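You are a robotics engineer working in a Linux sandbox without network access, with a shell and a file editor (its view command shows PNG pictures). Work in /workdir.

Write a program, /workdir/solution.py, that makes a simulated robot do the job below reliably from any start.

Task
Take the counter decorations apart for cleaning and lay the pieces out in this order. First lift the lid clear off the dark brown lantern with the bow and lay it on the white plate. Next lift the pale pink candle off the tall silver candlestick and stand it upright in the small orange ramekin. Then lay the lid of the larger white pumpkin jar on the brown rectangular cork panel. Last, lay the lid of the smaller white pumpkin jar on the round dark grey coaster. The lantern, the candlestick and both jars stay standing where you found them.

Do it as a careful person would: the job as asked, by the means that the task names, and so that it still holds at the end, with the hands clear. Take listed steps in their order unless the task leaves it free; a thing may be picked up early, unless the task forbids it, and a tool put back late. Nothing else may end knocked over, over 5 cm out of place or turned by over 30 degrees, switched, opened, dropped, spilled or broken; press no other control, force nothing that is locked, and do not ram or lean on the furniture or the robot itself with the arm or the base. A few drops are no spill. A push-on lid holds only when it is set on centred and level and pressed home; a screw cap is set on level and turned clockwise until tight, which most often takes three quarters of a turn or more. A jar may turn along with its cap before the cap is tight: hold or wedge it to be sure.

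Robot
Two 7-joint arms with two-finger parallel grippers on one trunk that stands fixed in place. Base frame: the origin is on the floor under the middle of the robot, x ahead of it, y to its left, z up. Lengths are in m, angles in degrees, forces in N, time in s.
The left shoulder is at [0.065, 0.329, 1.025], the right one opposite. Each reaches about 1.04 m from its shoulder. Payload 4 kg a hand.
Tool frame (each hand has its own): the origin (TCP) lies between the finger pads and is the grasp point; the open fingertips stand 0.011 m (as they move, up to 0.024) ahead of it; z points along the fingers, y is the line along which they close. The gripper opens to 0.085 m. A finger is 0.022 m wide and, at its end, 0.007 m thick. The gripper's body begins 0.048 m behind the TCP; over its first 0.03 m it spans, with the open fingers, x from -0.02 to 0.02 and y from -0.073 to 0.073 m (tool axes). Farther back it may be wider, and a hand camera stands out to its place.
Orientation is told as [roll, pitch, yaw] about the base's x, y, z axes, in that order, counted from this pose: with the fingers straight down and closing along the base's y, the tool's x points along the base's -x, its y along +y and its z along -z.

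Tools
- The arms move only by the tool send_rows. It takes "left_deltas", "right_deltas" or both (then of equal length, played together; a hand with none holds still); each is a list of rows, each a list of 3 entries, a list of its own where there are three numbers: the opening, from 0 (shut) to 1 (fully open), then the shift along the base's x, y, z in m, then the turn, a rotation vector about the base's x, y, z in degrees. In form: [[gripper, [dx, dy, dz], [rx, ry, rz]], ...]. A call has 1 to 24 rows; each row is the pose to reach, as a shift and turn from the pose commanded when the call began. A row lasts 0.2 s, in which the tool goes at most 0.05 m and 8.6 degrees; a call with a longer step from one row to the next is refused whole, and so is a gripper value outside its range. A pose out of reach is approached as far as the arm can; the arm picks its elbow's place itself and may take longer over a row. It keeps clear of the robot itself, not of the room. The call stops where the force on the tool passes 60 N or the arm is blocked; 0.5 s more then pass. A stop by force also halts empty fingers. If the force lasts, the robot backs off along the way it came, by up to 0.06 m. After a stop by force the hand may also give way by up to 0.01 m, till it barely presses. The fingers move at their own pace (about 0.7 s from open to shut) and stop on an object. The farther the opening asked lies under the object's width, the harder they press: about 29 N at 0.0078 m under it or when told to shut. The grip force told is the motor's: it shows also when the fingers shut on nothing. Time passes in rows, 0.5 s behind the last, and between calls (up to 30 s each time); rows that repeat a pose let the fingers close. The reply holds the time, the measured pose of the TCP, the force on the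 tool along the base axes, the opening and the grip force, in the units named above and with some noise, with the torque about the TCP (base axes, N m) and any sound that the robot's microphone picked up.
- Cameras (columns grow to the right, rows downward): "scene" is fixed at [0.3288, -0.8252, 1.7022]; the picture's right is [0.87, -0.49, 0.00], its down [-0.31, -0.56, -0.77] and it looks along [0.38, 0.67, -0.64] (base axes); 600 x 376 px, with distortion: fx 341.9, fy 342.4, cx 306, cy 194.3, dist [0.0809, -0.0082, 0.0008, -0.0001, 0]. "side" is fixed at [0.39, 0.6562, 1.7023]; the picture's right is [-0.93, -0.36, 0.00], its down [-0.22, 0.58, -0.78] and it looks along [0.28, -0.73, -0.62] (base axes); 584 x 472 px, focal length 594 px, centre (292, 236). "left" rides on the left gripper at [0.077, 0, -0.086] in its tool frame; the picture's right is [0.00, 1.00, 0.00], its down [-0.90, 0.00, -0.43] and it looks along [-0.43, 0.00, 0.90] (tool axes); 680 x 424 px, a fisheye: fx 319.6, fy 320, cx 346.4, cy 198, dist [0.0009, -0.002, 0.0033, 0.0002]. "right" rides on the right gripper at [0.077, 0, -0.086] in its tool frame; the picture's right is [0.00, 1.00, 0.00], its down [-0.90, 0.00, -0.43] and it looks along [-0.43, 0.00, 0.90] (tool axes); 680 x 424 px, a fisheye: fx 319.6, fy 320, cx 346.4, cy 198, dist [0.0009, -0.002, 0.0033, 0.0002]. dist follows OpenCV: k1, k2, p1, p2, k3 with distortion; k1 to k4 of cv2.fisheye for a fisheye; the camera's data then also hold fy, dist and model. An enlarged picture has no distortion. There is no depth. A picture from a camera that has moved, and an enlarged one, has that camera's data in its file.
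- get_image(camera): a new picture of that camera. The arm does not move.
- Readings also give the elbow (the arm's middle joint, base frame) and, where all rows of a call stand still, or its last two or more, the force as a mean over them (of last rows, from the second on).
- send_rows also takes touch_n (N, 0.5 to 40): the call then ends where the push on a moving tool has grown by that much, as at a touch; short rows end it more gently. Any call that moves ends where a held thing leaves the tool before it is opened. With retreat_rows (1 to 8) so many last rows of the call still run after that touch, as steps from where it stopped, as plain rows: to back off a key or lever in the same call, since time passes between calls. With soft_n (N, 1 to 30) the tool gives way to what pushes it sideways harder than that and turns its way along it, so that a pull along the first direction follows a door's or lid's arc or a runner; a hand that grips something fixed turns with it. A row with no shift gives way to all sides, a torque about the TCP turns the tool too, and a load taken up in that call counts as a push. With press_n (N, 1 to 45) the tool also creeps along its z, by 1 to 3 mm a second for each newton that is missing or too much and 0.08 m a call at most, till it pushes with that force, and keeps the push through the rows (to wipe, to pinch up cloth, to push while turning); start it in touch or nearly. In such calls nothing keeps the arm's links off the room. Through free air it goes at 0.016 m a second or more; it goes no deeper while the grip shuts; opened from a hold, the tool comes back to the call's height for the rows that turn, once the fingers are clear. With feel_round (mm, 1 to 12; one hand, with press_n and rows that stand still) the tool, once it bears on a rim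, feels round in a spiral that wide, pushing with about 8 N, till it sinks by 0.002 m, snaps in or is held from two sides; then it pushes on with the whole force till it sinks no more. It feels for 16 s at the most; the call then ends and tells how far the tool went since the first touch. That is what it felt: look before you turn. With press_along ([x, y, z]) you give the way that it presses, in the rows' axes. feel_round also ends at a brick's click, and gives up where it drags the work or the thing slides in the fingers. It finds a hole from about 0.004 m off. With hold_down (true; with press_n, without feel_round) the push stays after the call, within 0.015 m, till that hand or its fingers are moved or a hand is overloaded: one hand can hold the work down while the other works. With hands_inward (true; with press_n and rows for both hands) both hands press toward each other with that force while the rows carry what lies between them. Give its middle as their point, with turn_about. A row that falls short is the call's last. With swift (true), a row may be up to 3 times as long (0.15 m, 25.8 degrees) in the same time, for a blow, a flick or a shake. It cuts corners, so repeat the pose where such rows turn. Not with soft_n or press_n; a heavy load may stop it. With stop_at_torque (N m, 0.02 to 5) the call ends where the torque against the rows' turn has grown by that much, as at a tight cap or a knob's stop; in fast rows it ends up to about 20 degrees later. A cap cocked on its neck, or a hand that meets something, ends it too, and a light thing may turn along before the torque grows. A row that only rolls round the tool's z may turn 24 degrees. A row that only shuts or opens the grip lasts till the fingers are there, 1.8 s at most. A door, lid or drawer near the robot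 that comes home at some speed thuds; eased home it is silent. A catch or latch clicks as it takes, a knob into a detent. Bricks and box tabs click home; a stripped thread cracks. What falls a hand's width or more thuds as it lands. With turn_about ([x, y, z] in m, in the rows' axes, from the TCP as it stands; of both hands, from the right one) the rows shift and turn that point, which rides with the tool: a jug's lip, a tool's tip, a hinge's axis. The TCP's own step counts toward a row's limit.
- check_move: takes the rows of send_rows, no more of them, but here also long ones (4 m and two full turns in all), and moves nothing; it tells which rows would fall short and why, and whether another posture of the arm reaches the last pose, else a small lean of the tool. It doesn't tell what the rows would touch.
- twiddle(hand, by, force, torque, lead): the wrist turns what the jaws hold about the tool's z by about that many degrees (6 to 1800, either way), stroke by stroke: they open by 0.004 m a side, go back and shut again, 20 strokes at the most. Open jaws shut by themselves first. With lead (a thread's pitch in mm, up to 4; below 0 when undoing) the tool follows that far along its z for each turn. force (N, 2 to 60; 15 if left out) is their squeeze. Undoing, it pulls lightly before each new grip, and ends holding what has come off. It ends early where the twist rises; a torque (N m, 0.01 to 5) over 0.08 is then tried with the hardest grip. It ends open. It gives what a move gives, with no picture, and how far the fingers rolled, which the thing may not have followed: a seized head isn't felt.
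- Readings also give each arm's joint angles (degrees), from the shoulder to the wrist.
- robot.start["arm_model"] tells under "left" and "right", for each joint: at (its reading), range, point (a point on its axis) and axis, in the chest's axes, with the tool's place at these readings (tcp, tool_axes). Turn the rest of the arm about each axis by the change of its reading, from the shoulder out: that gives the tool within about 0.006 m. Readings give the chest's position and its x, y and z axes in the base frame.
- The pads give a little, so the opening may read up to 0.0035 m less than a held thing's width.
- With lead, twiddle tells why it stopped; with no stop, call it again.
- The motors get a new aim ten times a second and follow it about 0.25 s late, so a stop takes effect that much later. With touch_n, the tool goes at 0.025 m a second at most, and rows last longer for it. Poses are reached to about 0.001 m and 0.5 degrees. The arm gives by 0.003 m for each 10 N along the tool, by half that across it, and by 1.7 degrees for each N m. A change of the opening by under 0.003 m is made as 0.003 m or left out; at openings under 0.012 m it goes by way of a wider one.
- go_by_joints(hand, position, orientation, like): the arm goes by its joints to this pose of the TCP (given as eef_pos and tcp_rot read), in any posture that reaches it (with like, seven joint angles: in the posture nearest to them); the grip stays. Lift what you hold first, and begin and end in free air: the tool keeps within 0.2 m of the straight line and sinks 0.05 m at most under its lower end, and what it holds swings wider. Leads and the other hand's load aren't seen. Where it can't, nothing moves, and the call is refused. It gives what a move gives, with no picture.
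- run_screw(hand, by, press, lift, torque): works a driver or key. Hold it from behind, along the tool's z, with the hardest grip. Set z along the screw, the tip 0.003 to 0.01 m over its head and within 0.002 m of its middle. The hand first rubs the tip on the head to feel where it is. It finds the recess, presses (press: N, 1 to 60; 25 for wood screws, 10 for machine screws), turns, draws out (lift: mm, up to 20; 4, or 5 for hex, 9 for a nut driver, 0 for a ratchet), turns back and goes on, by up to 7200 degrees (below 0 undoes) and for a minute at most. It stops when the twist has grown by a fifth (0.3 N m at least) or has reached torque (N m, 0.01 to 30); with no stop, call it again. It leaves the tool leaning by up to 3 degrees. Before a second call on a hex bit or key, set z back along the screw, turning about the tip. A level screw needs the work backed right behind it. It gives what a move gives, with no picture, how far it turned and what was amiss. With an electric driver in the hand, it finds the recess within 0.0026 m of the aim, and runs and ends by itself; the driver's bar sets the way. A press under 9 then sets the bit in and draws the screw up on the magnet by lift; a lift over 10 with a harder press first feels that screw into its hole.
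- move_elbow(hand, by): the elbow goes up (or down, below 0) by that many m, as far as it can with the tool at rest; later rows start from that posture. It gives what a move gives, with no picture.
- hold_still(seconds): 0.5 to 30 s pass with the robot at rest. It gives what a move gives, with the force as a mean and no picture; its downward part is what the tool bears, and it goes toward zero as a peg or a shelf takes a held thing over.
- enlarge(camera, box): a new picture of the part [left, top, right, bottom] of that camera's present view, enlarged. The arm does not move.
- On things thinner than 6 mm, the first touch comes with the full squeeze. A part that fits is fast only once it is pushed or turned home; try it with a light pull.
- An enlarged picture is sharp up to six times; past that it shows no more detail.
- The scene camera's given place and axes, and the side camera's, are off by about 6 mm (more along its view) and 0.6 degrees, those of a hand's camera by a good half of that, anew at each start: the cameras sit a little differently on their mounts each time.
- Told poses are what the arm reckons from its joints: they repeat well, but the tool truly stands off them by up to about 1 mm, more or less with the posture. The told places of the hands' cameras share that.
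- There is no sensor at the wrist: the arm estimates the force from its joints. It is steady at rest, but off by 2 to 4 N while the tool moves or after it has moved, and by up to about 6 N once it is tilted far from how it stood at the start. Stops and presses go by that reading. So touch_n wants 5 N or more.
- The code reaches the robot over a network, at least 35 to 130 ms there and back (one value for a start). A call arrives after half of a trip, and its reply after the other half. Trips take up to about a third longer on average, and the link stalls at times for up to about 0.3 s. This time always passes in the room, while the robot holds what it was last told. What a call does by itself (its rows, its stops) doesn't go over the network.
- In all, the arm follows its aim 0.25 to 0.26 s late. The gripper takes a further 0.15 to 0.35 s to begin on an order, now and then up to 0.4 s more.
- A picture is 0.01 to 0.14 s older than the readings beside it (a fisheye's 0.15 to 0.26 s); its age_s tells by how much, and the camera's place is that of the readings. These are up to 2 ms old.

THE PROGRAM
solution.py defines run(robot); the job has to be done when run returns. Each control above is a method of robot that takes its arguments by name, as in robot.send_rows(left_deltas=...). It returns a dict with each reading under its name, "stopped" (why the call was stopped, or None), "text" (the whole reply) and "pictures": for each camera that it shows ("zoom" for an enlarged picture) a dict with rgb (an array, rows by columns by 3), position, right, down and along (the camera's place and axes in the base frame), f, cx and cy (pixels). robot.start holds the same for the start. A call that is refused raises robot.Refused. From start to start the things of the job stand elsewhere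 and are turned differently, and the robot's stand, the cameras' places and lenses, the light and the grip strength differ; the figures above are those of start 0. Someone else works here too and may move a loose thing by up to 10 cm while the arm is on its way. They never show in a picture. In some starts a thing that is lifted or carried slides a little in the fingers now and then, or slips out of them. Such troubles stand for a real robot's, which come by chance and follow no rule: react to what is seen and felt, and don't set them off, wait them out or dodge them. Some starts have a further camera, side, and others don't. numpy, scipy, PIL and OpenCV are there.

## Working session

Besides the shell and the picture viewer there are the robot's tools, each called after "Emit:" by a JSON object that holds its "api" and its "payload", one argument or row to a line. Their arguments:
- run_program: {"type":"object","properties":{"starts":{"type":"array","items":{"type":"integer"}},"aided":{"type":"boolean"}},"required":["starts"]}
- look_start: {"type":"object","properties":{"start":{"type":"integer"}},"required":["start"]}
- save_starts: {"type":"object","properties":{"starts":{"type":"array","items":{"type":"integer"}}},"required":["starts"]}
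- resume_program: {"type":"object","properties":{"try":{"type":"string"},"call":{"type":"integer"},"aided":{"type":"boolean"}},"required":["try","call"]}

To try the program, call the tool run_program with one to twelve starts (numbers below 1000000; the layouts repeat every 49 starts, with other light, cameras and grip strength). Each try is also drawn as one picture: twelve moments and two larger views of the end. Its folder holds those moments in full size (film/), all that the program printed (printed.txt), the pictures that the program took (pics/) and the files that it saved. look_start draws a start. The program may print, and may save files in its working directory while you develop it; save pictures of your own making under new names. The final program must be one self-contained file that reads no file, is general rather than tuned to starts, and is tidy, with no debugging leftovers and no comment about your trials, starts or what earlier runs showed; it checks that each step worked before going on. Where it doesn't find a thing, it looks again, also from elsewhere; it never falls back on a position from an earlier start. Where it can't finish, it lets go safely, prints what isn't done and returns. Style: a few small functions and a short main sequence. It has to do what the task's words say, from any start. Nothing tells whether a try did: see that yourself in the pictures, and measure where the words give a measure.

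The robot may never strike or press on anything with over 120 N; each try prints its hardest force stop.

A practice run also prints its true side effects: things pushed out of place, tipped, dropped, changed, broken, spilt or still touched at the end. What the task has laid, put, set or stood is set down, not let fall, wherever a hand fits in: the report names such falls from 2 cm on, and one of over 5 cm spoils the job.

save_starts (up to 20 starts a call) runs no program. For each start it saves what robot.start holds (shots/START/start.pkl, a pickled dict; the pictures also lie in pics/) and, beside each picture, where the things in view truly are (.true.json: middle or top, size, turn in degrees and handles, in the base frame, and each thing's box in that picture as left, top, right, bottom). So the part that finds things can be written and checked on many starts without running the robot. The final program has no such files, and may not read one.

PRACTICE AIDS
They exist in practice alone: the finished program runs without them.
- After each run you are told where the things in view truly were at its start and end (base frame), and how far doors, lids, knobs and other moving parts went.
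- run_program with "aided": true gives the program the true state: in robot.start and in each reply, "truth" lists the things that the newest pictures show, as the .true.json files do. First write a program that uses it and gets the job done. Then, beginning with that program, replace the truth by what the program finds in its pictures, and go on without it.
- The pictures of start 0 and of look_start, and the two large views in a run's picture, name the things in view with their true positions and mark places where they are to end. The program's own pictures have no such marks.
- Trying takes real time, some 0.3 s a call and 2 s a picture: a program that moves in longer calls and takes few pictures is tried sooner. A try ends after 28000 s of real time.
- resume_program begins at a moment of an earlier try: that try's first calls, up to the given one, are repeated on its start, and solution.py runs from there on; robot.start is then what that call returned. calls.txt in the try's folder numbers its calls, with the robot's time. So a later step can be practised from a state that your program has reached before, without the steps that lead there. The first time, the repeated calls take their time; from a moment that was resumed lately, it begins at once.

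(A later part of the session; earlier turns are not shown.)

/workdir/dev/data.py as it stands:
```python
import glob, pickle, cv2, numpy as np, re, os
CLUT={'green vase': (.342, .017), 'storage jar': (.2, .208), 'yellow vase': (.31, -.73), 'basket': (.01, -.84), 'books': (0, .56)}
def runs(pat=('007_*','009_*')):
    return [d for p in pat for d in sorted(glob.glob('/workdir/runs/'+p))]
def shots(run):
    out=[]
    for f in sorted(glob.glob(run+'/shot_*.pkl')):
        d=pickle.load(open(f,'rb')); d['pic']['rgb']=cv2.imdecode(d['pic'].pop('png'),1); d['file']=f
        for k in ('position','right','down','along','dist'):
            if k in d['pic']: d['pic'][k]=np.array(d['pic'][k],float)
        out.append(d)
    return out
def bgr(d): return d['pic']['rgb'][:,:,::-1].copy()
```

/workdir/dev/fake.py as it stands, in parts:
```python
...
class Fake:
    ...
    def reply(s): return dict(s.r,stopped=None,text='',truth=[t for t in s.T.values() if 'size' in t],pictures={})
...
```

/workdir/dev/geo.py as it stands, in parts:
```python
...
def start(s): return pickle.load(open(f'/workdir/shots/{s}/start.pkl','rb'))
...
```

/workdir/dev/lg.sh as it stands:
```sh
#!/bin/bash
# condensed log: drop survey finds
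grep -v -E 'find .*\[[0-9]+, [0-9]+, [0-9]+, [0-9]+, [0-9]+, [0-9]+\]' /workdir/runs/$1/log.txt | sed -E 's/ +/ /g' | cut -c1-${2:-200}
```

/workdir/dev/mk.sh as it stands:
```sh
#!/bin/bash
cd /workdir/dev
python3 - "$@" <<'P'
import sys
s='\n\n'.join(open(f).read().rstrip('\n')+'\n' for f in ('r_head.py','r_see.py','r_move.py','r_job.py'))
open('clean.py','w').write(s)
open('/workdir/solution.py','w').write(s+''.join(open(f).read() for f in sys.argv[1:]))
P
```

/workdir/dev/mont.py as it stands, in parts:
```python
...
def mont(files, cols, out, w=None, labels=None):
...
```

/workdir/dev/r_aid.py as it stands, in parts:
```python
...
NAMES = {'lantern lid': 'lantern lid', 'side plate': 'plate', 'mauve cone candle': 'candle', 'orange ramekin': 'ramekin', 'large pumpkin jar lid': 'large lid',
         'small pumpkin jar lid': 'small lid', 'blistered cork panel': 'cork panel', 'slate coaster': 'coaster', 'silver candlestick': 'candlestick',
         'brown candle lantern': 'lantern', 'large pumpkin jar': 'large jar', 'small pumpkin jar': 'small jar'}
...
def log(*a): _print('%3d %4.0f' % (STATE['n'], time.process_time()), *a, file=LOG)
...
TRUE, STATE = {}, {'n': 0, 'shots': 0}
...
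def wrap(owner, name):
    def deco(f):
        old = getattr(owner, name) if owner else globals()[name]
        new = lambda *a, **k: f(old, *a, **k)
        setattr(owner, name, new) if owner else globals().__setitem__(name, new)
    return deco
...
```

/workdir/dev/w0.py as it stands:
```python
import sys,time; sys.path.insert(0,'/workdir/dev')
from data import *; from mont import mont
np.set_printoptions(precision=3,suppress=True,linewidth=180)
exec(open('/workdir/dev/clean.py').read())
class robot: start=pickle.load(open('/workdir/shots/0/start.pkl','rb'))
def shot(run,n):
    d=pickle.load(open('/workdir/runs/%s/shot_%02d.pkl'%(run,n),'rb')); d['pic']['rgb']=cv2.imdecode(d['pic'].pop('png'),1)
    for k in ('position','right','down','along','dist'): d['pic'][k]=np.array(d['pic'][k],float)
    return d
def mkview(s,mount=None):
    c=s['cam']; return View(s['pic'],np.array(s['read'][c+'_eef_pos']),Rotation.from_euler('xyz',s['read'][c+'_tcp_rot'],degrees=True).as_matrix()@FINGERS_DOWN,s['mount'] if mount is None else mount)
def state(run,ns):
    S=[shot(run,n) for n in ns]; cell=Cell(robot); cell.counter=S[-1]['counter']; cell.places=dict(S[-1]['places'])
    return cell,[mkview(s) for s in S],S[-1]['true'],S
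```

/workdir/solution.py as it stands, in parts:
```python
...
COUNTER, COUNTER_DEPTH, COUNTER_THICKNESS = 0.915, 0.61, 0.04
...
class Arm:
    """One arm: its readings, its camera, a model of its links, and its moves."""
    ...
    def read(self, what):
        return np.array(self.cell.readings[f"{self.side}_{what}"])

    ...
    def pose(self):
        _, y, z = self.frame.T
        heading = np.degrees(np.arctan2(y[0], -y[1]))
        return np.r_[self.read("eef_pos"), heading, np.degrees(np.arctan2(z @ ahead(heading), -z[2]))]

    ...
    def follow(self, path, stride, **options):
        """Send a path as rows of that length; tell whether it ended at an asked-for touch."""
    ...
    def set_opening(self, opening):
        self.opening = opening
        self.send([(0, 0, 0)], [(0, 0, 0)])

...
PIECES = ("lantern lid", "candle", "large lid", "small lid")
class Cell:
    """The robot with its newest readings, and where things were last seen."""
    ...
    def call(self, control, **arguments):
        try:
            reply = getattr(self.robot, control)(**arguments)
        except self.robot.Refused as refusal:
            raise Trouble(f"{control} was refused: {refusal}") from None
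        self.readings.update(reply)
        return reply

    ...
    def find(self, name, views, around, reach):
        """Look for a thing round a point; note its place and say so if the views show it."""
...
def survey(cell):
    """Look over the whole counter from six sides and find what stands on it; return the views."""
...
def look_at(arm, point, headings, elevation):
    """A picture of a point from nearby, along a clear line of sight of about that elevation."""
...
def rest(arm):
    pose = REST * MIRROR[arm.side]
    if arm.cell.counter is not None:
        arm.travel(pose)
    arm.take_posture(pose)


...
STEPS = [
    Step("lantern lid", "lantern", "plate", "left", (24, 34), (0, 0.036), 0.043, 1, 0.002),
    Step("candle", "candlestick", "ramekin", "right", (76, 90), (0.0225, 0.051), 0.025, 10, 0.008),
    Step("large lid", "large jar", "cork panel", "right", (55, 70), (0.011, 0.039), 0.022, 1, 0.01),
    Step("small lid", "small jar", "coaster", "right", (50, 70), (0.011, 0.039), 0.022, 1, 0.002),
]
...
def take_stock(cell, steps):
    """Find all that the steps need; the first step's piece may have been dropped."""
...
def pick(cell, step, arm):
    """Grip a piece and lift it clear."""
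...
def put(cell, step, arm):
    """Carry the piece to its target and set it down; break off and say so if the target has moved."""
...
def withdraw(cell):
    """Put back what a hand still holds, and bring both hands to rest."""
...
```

Emit:
{"api": "run_program", "payload": {
  "starts": [53,62,1],
  "aided": true
}}

```text
start 53: the program ran to its end; ended at 760 s after 384 calls; force stops 0; side effects: pumpkin jar lid was dropped, not set down; picture: runs/025_start53/film.png
truly, at the start (base frame, m): lantern lid middle [0.62, 0.15, 1.154], turned -90.0 degrees; side plate middle [0.554, -0.067, 0.925], turned 4.0 degrees; mauve cone candle middle [0.62, 0.32, 1.265], turned -90.0 degrees; orange ramekin middle [0.789, 0.068, 0.938], turned -156.0 degrees; large pumpkin jar lid middle [0.88, -0.18, 1.131], turned -90.0 degrees; blistered cork panel middle [0.62, -0.26, 0.922], turned 0.0 degrees; small pumpkin jar lid middle [0.85, -0.395, 1.111], turned -90.0 degrees; slate coaster middle [0.595, -0.401, 0.918], turned -45.0 degrees; silver candlestick middle [0.62, 0.32, 1.065], turned -90.0 degrees; brown candle lantern middle [0.612, 0.15, 1.057], turned -90.0 degrees; home catalogue middle [0.618, 0.593, 0.991], turned -96.0 degrees; home catalogue middle [0.619, 0.574, 0.952], turned -86.0 degrees; home catalogue middle [0.63, 0.583, 0.979], turned -90.0 degrees; home catalogue middle [0.632, 0.576, 0.967], turned -89.0 degrees; home catalogue middle [0.624, 0.581, 0.937], turned -86.0 degrees; home catalogue middle [0.62, 0.586, 0.923], turned -95.0 degrees
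truly, at the end (base frame, m): lantern lid middle [0.553, -0.066, 0.952], turned -89.0 degrees; side plate middle [0.554, -0.067, 0.925], turned 4.0 degrees; mauve cone candle middle [0.791, 0.067, 0.969], turned -69.0 degrees; orange ramekin middle [0.789, 0.068, 0.938], turned -156.0 degrees; large pumpkin jar lid middle [0.62, -0.26, 0.961], turned -98.0 degrees; blistered cork panel middle [0.62, -0.26, 0.922], turned 0.0 degrees; small pumpkin jar lid middle [0.656, -0.494, 0.944], turned -50.0 degrees; slate coaster middle [0.595, -0.401, 0.918], turned -45.0 degrees; silver candlestick middle [0.62, 0.32, 1.065], turned -90.0 degrees
truly, parts that move: sewing basket lid turns from 0 (shut) to 100 (open) degrees: -0 at the start, -0 to -0 on the way, -0 at the end; baking cabinet top drawer slides from 0 (shut) to 420 (open) mm: 0 at the start, 0 to 0 on the way, 0 at the end; china cupboard right door turns from 0 (shut) to 100 (open) degrees: 0 at the start, 0 to 0 on the way, 0 at the end
Trouble: the right arm fell short: stopped in row 10 (right hand): the held thing left the tool; the commanded pose is now the measured one.
Trouble: the right arm fell short: stopped in row 4 (right hand): the held thing left the tool; the commanded pose is now the measured one.
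Trouble: there is no room for the right hand.
Trouble: the small lid is not to be seen.
Trouble: the small lid is not to be seen.
Trouble: there is no room for the right hand.
Not done: the small lid has not been laid out on the coaster.

start 62: the program ran to its end; ended at 298 s after 133 calls; force stops 0; side effects: none; picture: runs/025_start62/film.png
truly, at the start (base frame, m): lantern lid middle [0.67, 0.2, 1.154], turned -90.0 degrees; side plate middle [0.605, -0.011, 0.925], turned -175.0 degrees; mauve cone candle middle [0.67, 0.37, 1.265], turned -90.0 degrees; orange ramekin middle [0.824, 0.219, 0.938], turned 22.0 degrees; large pumpkin jar lid middle [0.93, -0.13, 1.131], turned -90.0 degrees; blistered cork panel middle [0.67, -0.21, 0.922], turned 0.0 degrees; small pumpkin jar lid middle [0.9, -0.345, 1.111], turned -90.0 degrees; slate coaster middle [0.709, -0.357, 0.918], turned 96.0 degrees; silver candlestick middle [0.67, 0.37, 1.065], turned -90.0 degrees; brown candle lantern middle [0.662, 0.2, 1.057], turned -90.0 degrees; sewing basket lid middle [0.679, -0.64, 1.094], turned to -0.0 degrees (shut 0.0, open 100.0); home catalogue middle [0.668, 0.643, 0.991], turned -96.0 degrees; home catalogue middle [0.669, 0.624, 0.952], turned -86.0 degrees
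truly, at the end (base frame, m): lantern lid middle [0.603, -0.011, 0.952], turned -93.0 degrees; side plate middle [0.605, -0.011, 0.925], turned -175.0 degrees; mauve cone candle middle [0.83, 0.216, 0.969], turned -54.0 degrees; orange ramekin middle [0.824, 0.219, 0.938], turned 22.0 degrees; large pumpkin jar lid middle [0.671, -0.212, 0.961], turned -100.0 degrees; blistered cork panel middle [0.67, -0.21, 0.922], turned 0.0 degrees; small pumpkin jar lid middle [0.708, -0.356, 0.953], turned -75.0 degrees; slate coaster middle [0.709, -0.357, 0.918], turned 96.0 degrees
truly, parts that move: sewing basket lid turns from 0 (shut) to 100 (open) degrees: -0 at the start, -0 to -0 on the way, -0 at the end; baking cabinet top drawer slides from 0 (shut) to 420 (open) mm: 0 at the start, 0 to 0 on the way, 0 at the end; china cupboard right door turns from 0 (shut) to 100 (open) degrees: 0 at the start, 0 to 0 on the way, 0 at the end

start 1: the program ran to its end; ended at 481 s after 215 calls; force stops 0; side effects: none; picture: runs/025_start1/film.png
truly, at the start (base frame, m): lantern lid middle [0.62, 0.15, 1.154], turned -90.0 degrees; side plate middle [0.6, -0.07, 0.925], turned -90.0 degrees; mauve cone candle middle [0.62, 0.32, 1.265], turned -90.0 degrees; orange ramekin middle [0.976, 0.044, 0.938], turned -114.0 degrees; large pumpkin jar lid middle [0.88, -0.18, 1.131], turned -90.0 degrees; blistered cork panel middle [0.62, -0.26, 0.922], turned 0.0 degrees; small pumpkin jar lid middle [0.85, -0.395, 1.111], turned -90.0 degrees; slate coaster middle [0.658, -0.431, 0.918], turned 166.0 degrees; silver candlestick middle [0.62, 0.32, 1.065], turned -90.0 degrees; brown candle lantern middle [0.612, 0.15, 1.057], turned -90.0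 degrees; home catalogue middle [0.618, 0.593, 0.991], turned -96.0 degrees; home catalogue middle [0.619, 0.574, 0.952], turned -86.0 degrees; home catalogue middle [0.63, 0.583, 0.979], turned -90.0 degrees; home catalogue middle [0.632, 0.576, 0.967], turned -89.0 degrees; home catalogue middle [0.624, 0.581, 0.937], turned -86.0 degrees; home catalogue middle [0.62, 0.586, 0.923], turned -95.0 degrees
truly, at the end (base frame, m): lantern lid middle [0.6, -0.069, 0.952], turned -93.0 degrees; side plate middle [0.6, -0.07, 0.925], turned -90.0 degrees; mauve cone candle middle [0.975, 0.043, 0.969], turned -114.0 degrees; orange ramekin middle [0.976, 0.044, 0.938], turned -114.0 degrees; large pumpkin jar lid middle [0.625, -0.26, 0.961], turned -109.0 degrees; blistered cork panel middle [0.62, -0.26, 0.922], turned 0.0 degrees; small pumpkin jar lid middle [0.658, -0.423, 0.953], turned -63.0 degrees; slate coaster middle [0.658, -0.431, 0.918], turned 165.0 degrees; silver candlestick middle [0.62, 0.32, 1.065], turned -90.0 degrees
truly, parts that move: sewing basket lid turns from 0 (shut) to 100 (open) degrees: -0 at the start, -0 to -0 on the way, -0 at the end; baking cabinet top drawer slides from 0 (shut) to 420 (open) mm: 0 at the start, 0 to 0 on the way, 0 at the end; china cupboard right door turns from 0 (shut) to 100 (open) degrees: 0 at the start, 0 to 0 on the way, 0 at the end
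Trouble: the left arm fell short: stopped in row 7 (left hand): the held thing left the tool; the commanded pose is now the measured one.
Trouble: the right arm fell short: stopped in row 10 (right hand): the held thing left the tool; the commanded pose is now the measured one.
```

```bash
cd /workdir/runs; echo 53; ../dev/lg.sh 025_start53 170 | grep -v -E 'travel' | sed -n '/large lid/,$p' | head -60; echo 1; ../dev/lg.sh 025_start1 170| grep -E 'HOLD|PRINT|SOUND|find|confirm|touch'
```

```text
53
 78 38 choose right large lid [-6.084 70. ] gap 0.035
 81 39 confirm large lid 17 ok q 0.41 err [0.5 0.1 0. ]
 83 39 MOVED send_rows large lid [ 0.88 -0.18 1.1 -90. 0. 1.131] -> [ 0.881 -0.177 1.1 -89. 0. 1.131] L [ 0.3001 0.3298 1.2995 -0.0737 60.3002] R [ 0.8741 -0.1791 1.1591 
 84 39 HOLD large lid [-0.0682 0.0125 0.0337] tilt 0.0 w 0.0 0.0234 tcp [ 0.8735 -0.1791 1.2065 -6.0069 69.7072]
 84 39 SOUND ['stopped in row 10 (right hand): the held thing left the tool; the commanded pose is now the measured one']
 84 39 stopped stopped in row 10 (right hand): the held thing left the tool; the commanded pose
 84 39 PRINT Trouble: the right arm fell short: stopped in row 10 (right hand): the held thing left the tool; the commanded pose is now the measured one.
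112 51 choose right large lid [-5.074 70. ] gap 0.035
115 51 confirm large lid 24 ok q 0.41 err [0.8 0.3 0. ]
117 51 MOVED send_rows large lid [ 0.88 -0.193 1.1 -83. 0. 1.131] -> [ 0.881 -0.191 1.094 -78. 8. 1.134] L [ 0.3004 0.3302 1.3005 0.1326 59.9012] R [ 0.8737 -0.1908 1.161
118 51 HOLD large lid [-0.0228 -0.0006 0.0163] tilt 8.0 w 0.0206 0.0206 tcp [ 0.8745 -0.194 1.204 -4.9121 70.0001]
118 52 choose right cork panel [-26.655 -0.001 0. 0. 1.213] gap 0.023
119 53 choose left None [-63.422 35. 0.313] gap 0.034
122 55 find cork panel [25] reach 0.11 ok q 0.89 err [ 0. -0.9 0. ]
125 55 find cork panel [26] reach 0.11 ok q 0.46 err [ 0.4 -1. 0. ]
127 55 stopped stopped in row 8 (right hand): the force on the tool changed by as much as was a
127 55 touch True dz 4.2 w 0.0206
128 55 HOLD large lid [-0.0295 0.0004 0.0184] tilt 0.0 w 0.0388 0.0206 tcp [ 0.6136 -0.2564 0.995 -26.6234 70.3005]
133 55 find large lid [27, 28] reach 0.04 ok q 0.33 err [0.3 0.6 0. ]
138 58 choose right small lid [-5.714 66.538] gap 0.041
141 59 confirm small lid 29 ok q 0.36 err [0.4 0.9 0. ]
144 59 HOLD small lid [-0.0245 0.0004 0.0174] tilt 6.0 w 0.022 0.0231 tcp [ 0.8449 -0.3938 1.1864 -5.6095 66.6045]
144 60 choose right coaster [26.434 0.009 0. -0. 5.885] gap 0.014
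145 61 HOLD small lid [-0.2851 0.1054 -0.0022] tilt 136.0 w 0.0 0.0231 tcp [ 0.7487 -0.3783 1.205 5.1169 66.3001]
145 61 SOUND ['heard: thud', 'stopped in row 4 (right hand): the held thing left the tool; the commanded pose is now the measured one']
145 61 stopped stopped in row 4 (right hand): the held thing left the tool; the commanded pose 
145 61 PRINT Trouble: the right arm fell short: stopped in row 4 (right hand): the held thing left the tool; the commanded pose is now the measured one.
146 61 HOLD small lid [-0.2803 0.108 0.0106] tilt 130.0 w 0.0 0.0231 tcp [ 0.7487 -0.3779 1.2049 5.2084 66.3 ]
172 71 choose right None [-15. 52.022 0.385] gap 0.188
175 72 choose right None [15. 51.45 0.393] gap 0.078
180 73 find small lid [36, 37] reach 0.2 NO q 0.12 err [136.5 219.9 50. ]
180 73 choose right None [-15. 64.186 0.442] gap 0.039
183 73 choose right None [28.427 54.49 0.292] gap 0.085
188 77 find small lid [38, 39] reach 0.2 NO q 0.15 err [122.7 361.6 235. ]
188 77 choose right None [-15. 51.062 0.487] gap 0.157
191 77 choose right None [19.965 52.19 0.395] gap 0.193
196 78 find small lid [40, 41] reach 0.2 ok q 0.24 err [318.8 30.1 50. ]
197 80 PRINT Trouble: there is no room for the right hand.
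223 88 choose right None [-15. 52.234 0.377] gap 0.186
226 88 choose right None [15. 51.525 0.389] gap 0.077
231 89 find small lid [48, 49] reach 0.2 NO q 0.13 err [137.1 213.7 50. ]
231 90 choose right None [-15. 64.358 0.441] gap 0.039
234 90 choose right None [28.89 53.866 0.29 ] gap 0.082
239 93 find small lid [50, 51] reach 0.2 NO q 0.14 err [122.7 361.1 235. ]
239 93 choose right None [-15. 50.773 0.485] gap 0.157
242 94 choose right None [19.306 52.338 0.418] gap 0.214
247 95 find small lid [52, 53] reach 0.2 NO q 0.19 err [111.5 279.2 235. ]
247 95 choose left None [-51.101 47.329 0.5 ] gap 0.147
250 95 choose left None [42.14 63.013 0.472] gap 0.044
255 98 find small lid [54, 55] reach 0.2 NO q 0.09 err [113.6 654.7 50. ]
255 99 choose right None [-15. 52.084 0.439] gap 0.101
258 99 choose right None [15. 63.757 0.5 ] gap 0.109
263 100 find small lid [56, 57] reach 0.2 NO q 0.16 err [119.2 51.8 215. ]
263 100 PRINT Trouble: the small lid is not to be seen.
289 108 choose right None [-15. 52.091 0.377] gap 0.185
292 109 choose right None [15. 51.619 0.392] gap 0.078
297 110 find small lid [64, 65] reach 0.2 NO q 0.12 err [136.3 213.3 50. ]
297 110 choose right None [-15. 64.349 0.44 ] gap 0.038
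300 110 choose right None [28.059 54.279 0.29 ] gap 0.083
305 114 find small lid [66, 67] reach 0.2 NO q 0.14 err [122.5 362. 235. ]
1
 28 27 confirm lantern lid 7 ok q 0.51 err [ 0.9 -0.6 0. ]
 31 27 HOLD lantern lid [-0.0167 -0.0001 0.0354] tilt 0.0 w 0.0432 0.0432 tcp [ 0.6419 0.1499 1.2431 -0.9 24. ]
 35 29 find plate [8] reach 0.11 ok q 0.87 err [0.9 2.8 0. ]
 36 29 HOLD lantern lid [-0.0303 -0.0004 0.0703] tilt 1.0 w 0.0 0.0432 tcp [ 0.6012 -0.0665 1.0286 -4.5595 23.9001]
 36 29 SOUND ['stopped in row 7 (left hand): the held thing left the tool; the commanded pose is now the measured one']
 36 29 PRINT Trouble: the left arm fell short: stopped in row 7 (left hand): the held thing left the tool; the commanded pose is now the measured one.
 71 44 find lantern lid [15, 16] reach 0.2 ok q 0.55 err [ 1.6 1.1 -1. ]
 75 47 confirm lantern lid 17 ok q 0.53 err [ 1.3 0.7 -1. ]
 78 47 HOLD lantern lid [-0.019 -0.0007 0.0348] tilt 1.0 w 0.0428 0.0428 tcp [ 0.6203 -0.0636 1.0345 -0.0559 34.0001]
 82 49 find plate [18] reach 0.11 ok q 0.89 err [0.2 2.5 0. ]
 85 49 find plate [19] reach 0.11 ok q 0.52 err [0.6 1.9 0. ]
 87 49 touch True dz -0.3 w 0.0428
 93 49 find lantern lid [20, 21] reach 0.04 ok q 0.53 err [ 1.4 -0.1 -2. ]
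101 52 confirm candle 22 ok q 0.51 err [1.4 1.1 0. ]
104 52 HOLD candle [-0.0181 -0.0001 -0.0002] tilt 1.0 w 0.0252 0.0252 tcp [ 0.6229 0.3233 1.3315 32.0762 76.0014]
108 56 find ramekin [23] reach 0.11 ok q 0.44 err [-0.1 1.1 0. ]
111 56 find ramekin [24] reach 0.11 ok q 0.33 err [-0.4 1.4 0. ]
114 56 touch True dz 0.4 w 0.0252
120 56 find candle [25, 26] reach 0.04 ok q 0.53 err [1.8 0.3 0. ]
129 59 confirm large lid 27 ok q 0.40 err [-1.2 0.6 0. ]
132 59 HOLD large lid [-0.0239 -0.0003 0.0173] tilt 7.0 w 0.0216 0.0228 tcp [ 0.8721 -0.1802 1.2034 -5.8955 69.8091]
136 63 find cork panel [28] reach 0.11 ok q 0.92 err [0.4 0.1 0. ]
139 63 find cork panel [29] reach 0.11 NO q 0.44 err [ 0.5 -0.2 0. ]
141 63 touch True dz 4.3 w 0.0216
142 63 HOLD large lid [-0.0292 -0.0004 0.0204] tilt 0.0 w 0.0404 0.0228 tcp [ 0.6166 -0.2561 0.9954 -28.7543 70.0025]
147 63 find large lid [30, 31] reach 0.04 ok q 0.34 err [-1. 1.1 0. ]
155 67 confirm small lid 32 ok q 0.42 err [0.2 0. 0. ]
158 67 HOLD small lid [-0.0644 0.0011 0.0359] tilt 0.0 w 0.0 0.0224 tcp [ 0.8443 -0.3965 1.1844 -5.4725 66.2084]
158 67 SOUND ['stopped in row 10 (right hand): the held thing left the tool; the commanded pose is now the measured one']
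158 67 PRINT Trouble: the right arm fell short: stopped in row 10 (right hand): the held thing left the tool; the commanded pose is now the measured one.
189 80 confirm small lid 39 ok q 0.44 err [-0.2 -0.1 0. ]
192 80 HOLD small lid [-0.0232 -0.0001 0.0162] tilt 7.0 w 0.0212 0.022 tcp [ 0.8443 -0.3994 1.1847 -4.794 66.7062]
196 83 find coaster [40] reach 0.11 ok q 1.13 err [-0.6 2.1 0. ]
199 83 find coaster [41] reach 0.11 NO q 0.31 err [0.7 2.2 0. ]
201 83 touch True dz 3.2 w 0.0208
202 83 HOLD small lid [-0.0279 -0.0036 0.0188] tilt 0.0 w 0.04 0.022 tcp [ 0.6525 -0.4278 0.986 10.7838 66.8001]
207 83 find small lid [42, 43] reach 0.04 ok q 0.37 err [-0.2 -0.7 0. ]
```

View /workdir/runs/025_start53/film.png

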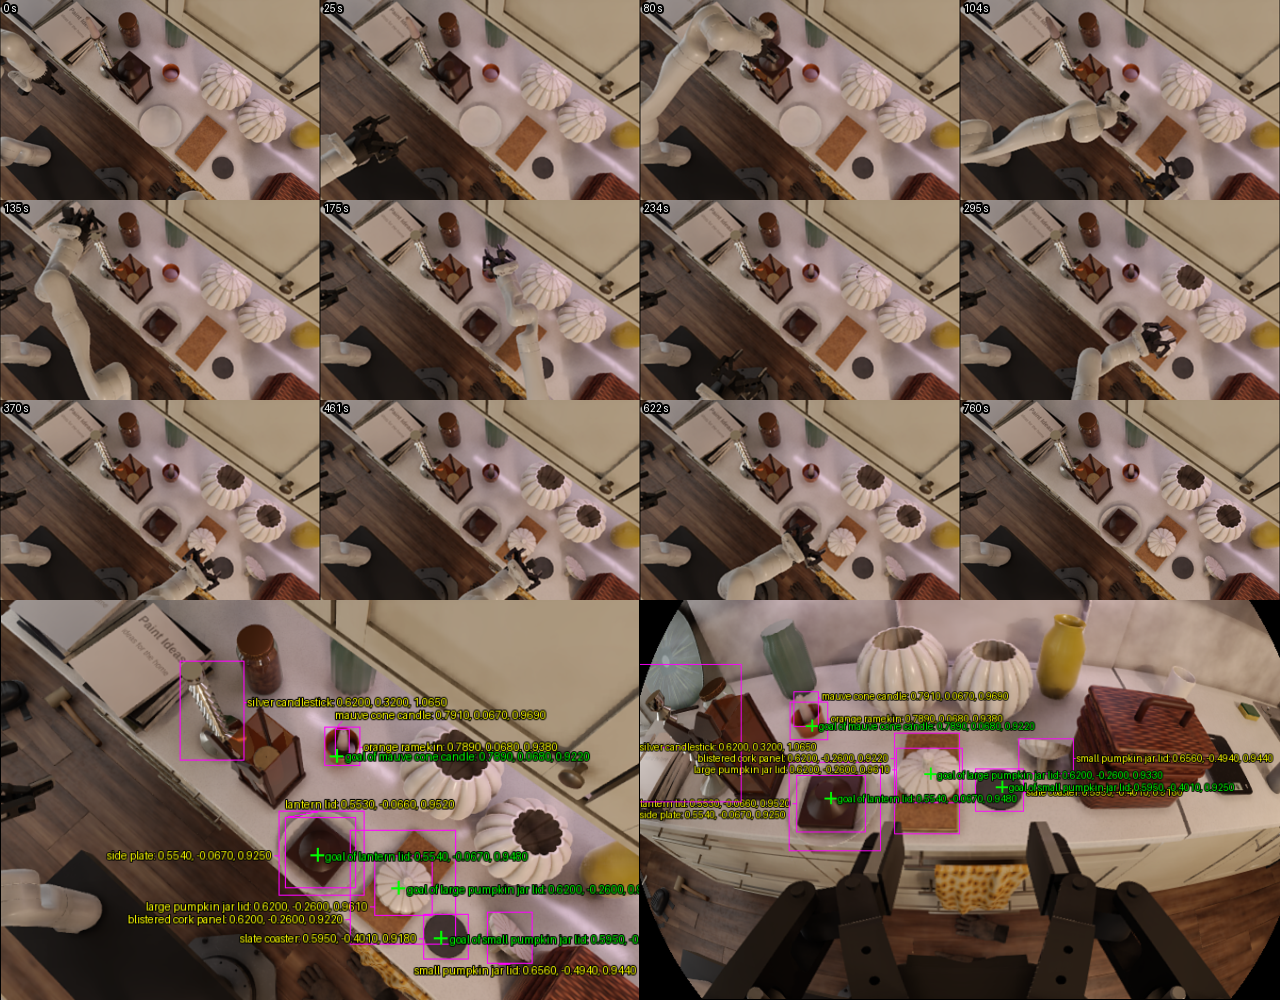

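```bash
cd /workdir/dev; cat > x_drop.py <<'E'


RAW = {}
@wrap(None, 'note_truth')
def _(old, reply):
    old(reply)
    for t in reply.get('truth', []):
        if t['name'] in NAMES: RAW[NAMES[t['name']]] = t
class Dropped(Trouble): pass
def drop_once(cell, step, rng):
    """Pick, start the carry and open the fingers somewhere on the way."""
    arm = cell.arms[step.side]; follow = Arm.follow
    def cut(a, path, stride, **o):
        if a.hold and (stride == 0.03 or (stride == 0.005 and at_lift)):
            if stride == 0.005: follow(a, np.array([path[0], path[0] + 0.7 * (path[1] - path[0])]), stride)
            else: follow(a, path[:max(2, int(len(path) * rng.uniform(0.15, 0.9)))], stride)
            a.set_opening(step.width + 0.012); cell.call('hold_still', seconds=2); a.set_opening(0)
            raise Dropped()
        return follow(a, path, stride, **o)
    at_lift = step.piece == 'candle' and rng.random() < 0.5
    Arm.follow = cut
    try:
        pick(cell, step, arm); put(cell, step, arm)
    except Dropped: log('DROP', step.piece, 'lift' if at_lift else 'carry', arm.pose.round(3))
    finally: Arm.follow = follow
def run(robot):
    cell = Cell(robot); rng = np.random.default_rng(int(abs(robot.start['pictures']['left']['rgb'].sum())))
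    withdraw(cell); take_stock(cell, STEPS)
    for step in STEPS:
        try:
            drop_once(cell, step, rng)
        except Trouble as t: log('TROUBLE', t)
        try:
            withdraw(cell); cell.places.pop(step.piece, None)
            cell.call('get_image', camera='scene')
            point = np.r_[cell.let_go[step.piece][:2], COUNTER + 0.03]
            arm = cell.arms['left' if point[1] > 0 else 'right']
            views = [look_at(arm, point, h, 55) for h in ((-70, -15), (15, 70))]
            rest(arm)
            log('FELL', step.piece, [v.n for v in views], point, TRUE[step.piece], RAW[step.piece])
            cell.find(step.piece, views, point, 0.2)
        except Trouble as t: log('TROUBLE', t)
    survey(cell); log('END', {n: TRUE[n] for n in PIECES})
E
./mk.sh r_aid.py x_drop.py; python3 -c "import ast;ast.parse(open('/workdir/solution.py').read())"
```

```text
(no output)
```

Emit:
{"api": "run_program", "payload": {
  "starts": [2],
  "aided": true
}}

```text
start 2: the program ran to its end; ended at 285 s after 148 calls; force stops 0; side effects: stick candle tipped; pumpkin jar lid was dropped, not set down; stick candle was dropped, not set down; pumpkin jar lid was dropped, not set down; lantern lid was let fall 4 cm into its place; large pumpkin jar lid was let fall 22 cm into its place; picture: runs/026_start2/film.png
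truly, at the start (base frame, m): lantern lid middle [0.67, 0.25, 1.154], turned -90.0 degrees; side plate middle [0.65, 0.03, 0.925], turned -90.0 degrees; mauve cone candle middle [0.67, 0.42, 1.265], turned -90.0 degrees; orange ramekin middle [0.826, 0.223, 0.938], turned 163.0 degrees; large pumpkin jar lid middle [0.93, -0.08, 1.131], turned -90.0 degrees; blistered cork panel middle [0.67, -0.16, 0.922], turned 0.0 degrees; small pumpkin jar lid middle [0.9, -0.295, 1.111], turned -90.0 degrees; slate coaster middle [0.717, -0.339, 0.918], turned -73.0 degrees; brown candle lantern middle [0.662, 0.25, 1.057], turned -90.0 degrees; silver candlestick middle [0.67, 0.42, 1.065], turned -90.0 degrees; sewing basket lid middle [0.679, -0.59, 1.094], turned to -0.0 degrees (shut 0.0, open 100.0); wicker sewing basket middle [0.68, -0.59, 0.997], turned -90.0 degrees
truly, at the end (base frame, m): lantern lid middle [0.697, 0.195, 1.154], turned -95.0 degrees; side plate middle [0.65, 0.03, 0.925], turned -90.0 degrees; mauve cone candle middle [0.95, 0.311, 0.928], turned 171.0 degrees; orange ramekin middle [0.826, 0.223, 0.938], turned 163.0 degrees; large pumpkin jar lid middle [0.652, -0.131, 0.957], turned -46.0 degrees; blistered cork panel middle [0.67, -0.16, 0.922], turned 0.0 degrees; small pumpkin jar lid middle [0.773, -0.351, 0.948], turned -153.0 degrees; slate coaster middle [0.717, -0.338, 0.918], turned -72.0 degrees
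truly, parts that move: sewing basket lid turns from 0 (shut) to 100 (open) degrees: -0 at the start, -0 to -0 on the way, -0 at the end; china cupboard right door turns from 0 (shut) to 100 (open) degrees: 0 at the start, 0 to 0 on the way, 0 at the end; baking cabinet top drawer slides from 0 (shut) to 420 (open) mm: 0 at the start, 0 to 0 on the way, 0 at the end
```

```bash
cd /workdir/runs; grep -A1 -E 'DROP|FELL|TROUBLE' 026_start2/log.txt | grep -v -E 'travel|^--|choose|find cork' | cut -c1-420; cd ../dev; cat > w3.py <<'E'
exec(open('w0.py').read())
import re
ims=[]
for run in sys.argv[1:]:
  for ns in re.findall(r'FELL .*? (\[\d+, \d+\])',open('/workdir/runs/%s/log.txt'%run).read()):
    ims+=[bgr(shot(run,n))[:300] for n in eval(ns)]
mont(ims,4,'m1.png',480)
E
python3 w3.py 026_start2
```

```text
 35   25 DROP lantern lid carry [ 0.697  0.196  1.233 -5.5   24.4  ]
 49   29 FELL lantern lid [8, 9] [0.6971 0.1961 0.945 ] [ 0.697  0.194  1.129 -5.     3.     1.155] {'name': 'lantern lid', 'centre': [0.697, 0.194, 1.155], 'size': [0.12, 0.12, 0.045], 'yaw': -95.0, 'tilt': 3, 'foot_top_z': [1.129, 1.18]}
 49   29 find lantern lid [8, 9] reach 0.2 NO q 0.17 err [   9.1  165.9 -214. ]
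 61   33 DROP candle carry [ 0.721  0.318  1.313 55.096 86.302]
 76   37 FELL candle [11, 12] [0.7214 0.3186 0.945 ] [  0.95    0.311   0.899 171.     95.      0.928] {'name': 'mauve cone candle', 'centre': [0.95, 0.311, 0.928], 'size': [0.036, 0.036, 0.1], 'yaw': 171.0, 'tilt': 95, 'foot_top_z': [0.899, 0.958]}
 76   37 find candle [11, 12] reach 0.2 NO q 0.24 err [-426.6  125.8   16. ]
 87   40 DROP large lid carry [ 0.79  -0.111  1.217 -9.175 69.501]
101   42 FELL large lid [14, 15] [ 0.7901 -0.1106  0.945 ] [  0.652  -0.131   0.886 -46.    137.      0.957] {'name': 'large pumpkin jar lid', 'centre': [0.652, -0.131, 0.957], 'size': [0.134, 0.134, 0.061], 'yaw': -46.0, 'tilt': 137, 'foot_top_z': [0.886, 1.028]}
101   43 find large lid [14, 15] reach 0.2 NO q 0.10 err [ 40.6 221.4  41. ]
112   46 DROP small lid carry [ 0.82  -0.318  1.2   -0.474 66.   ]
126   47 FELL small lid [17, 18] [ 0.8196 -0.3181  0.945 ] [   0.773   -0.351    0.866 -153.     125.       0.948] {'name': 'small pumpkin jar lid', 'centre': [0.773, -0.351, 0.948], 'size': [0.115, 0.115, 0.061], 'yaw': -153.0, 'tilt': 125, 'foot_top_z': [0.866, 1.029]}
126   48 find small lid [17, 18] reach 0.2 NO q 0.19 err [246.3  47.2  49. ]
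```

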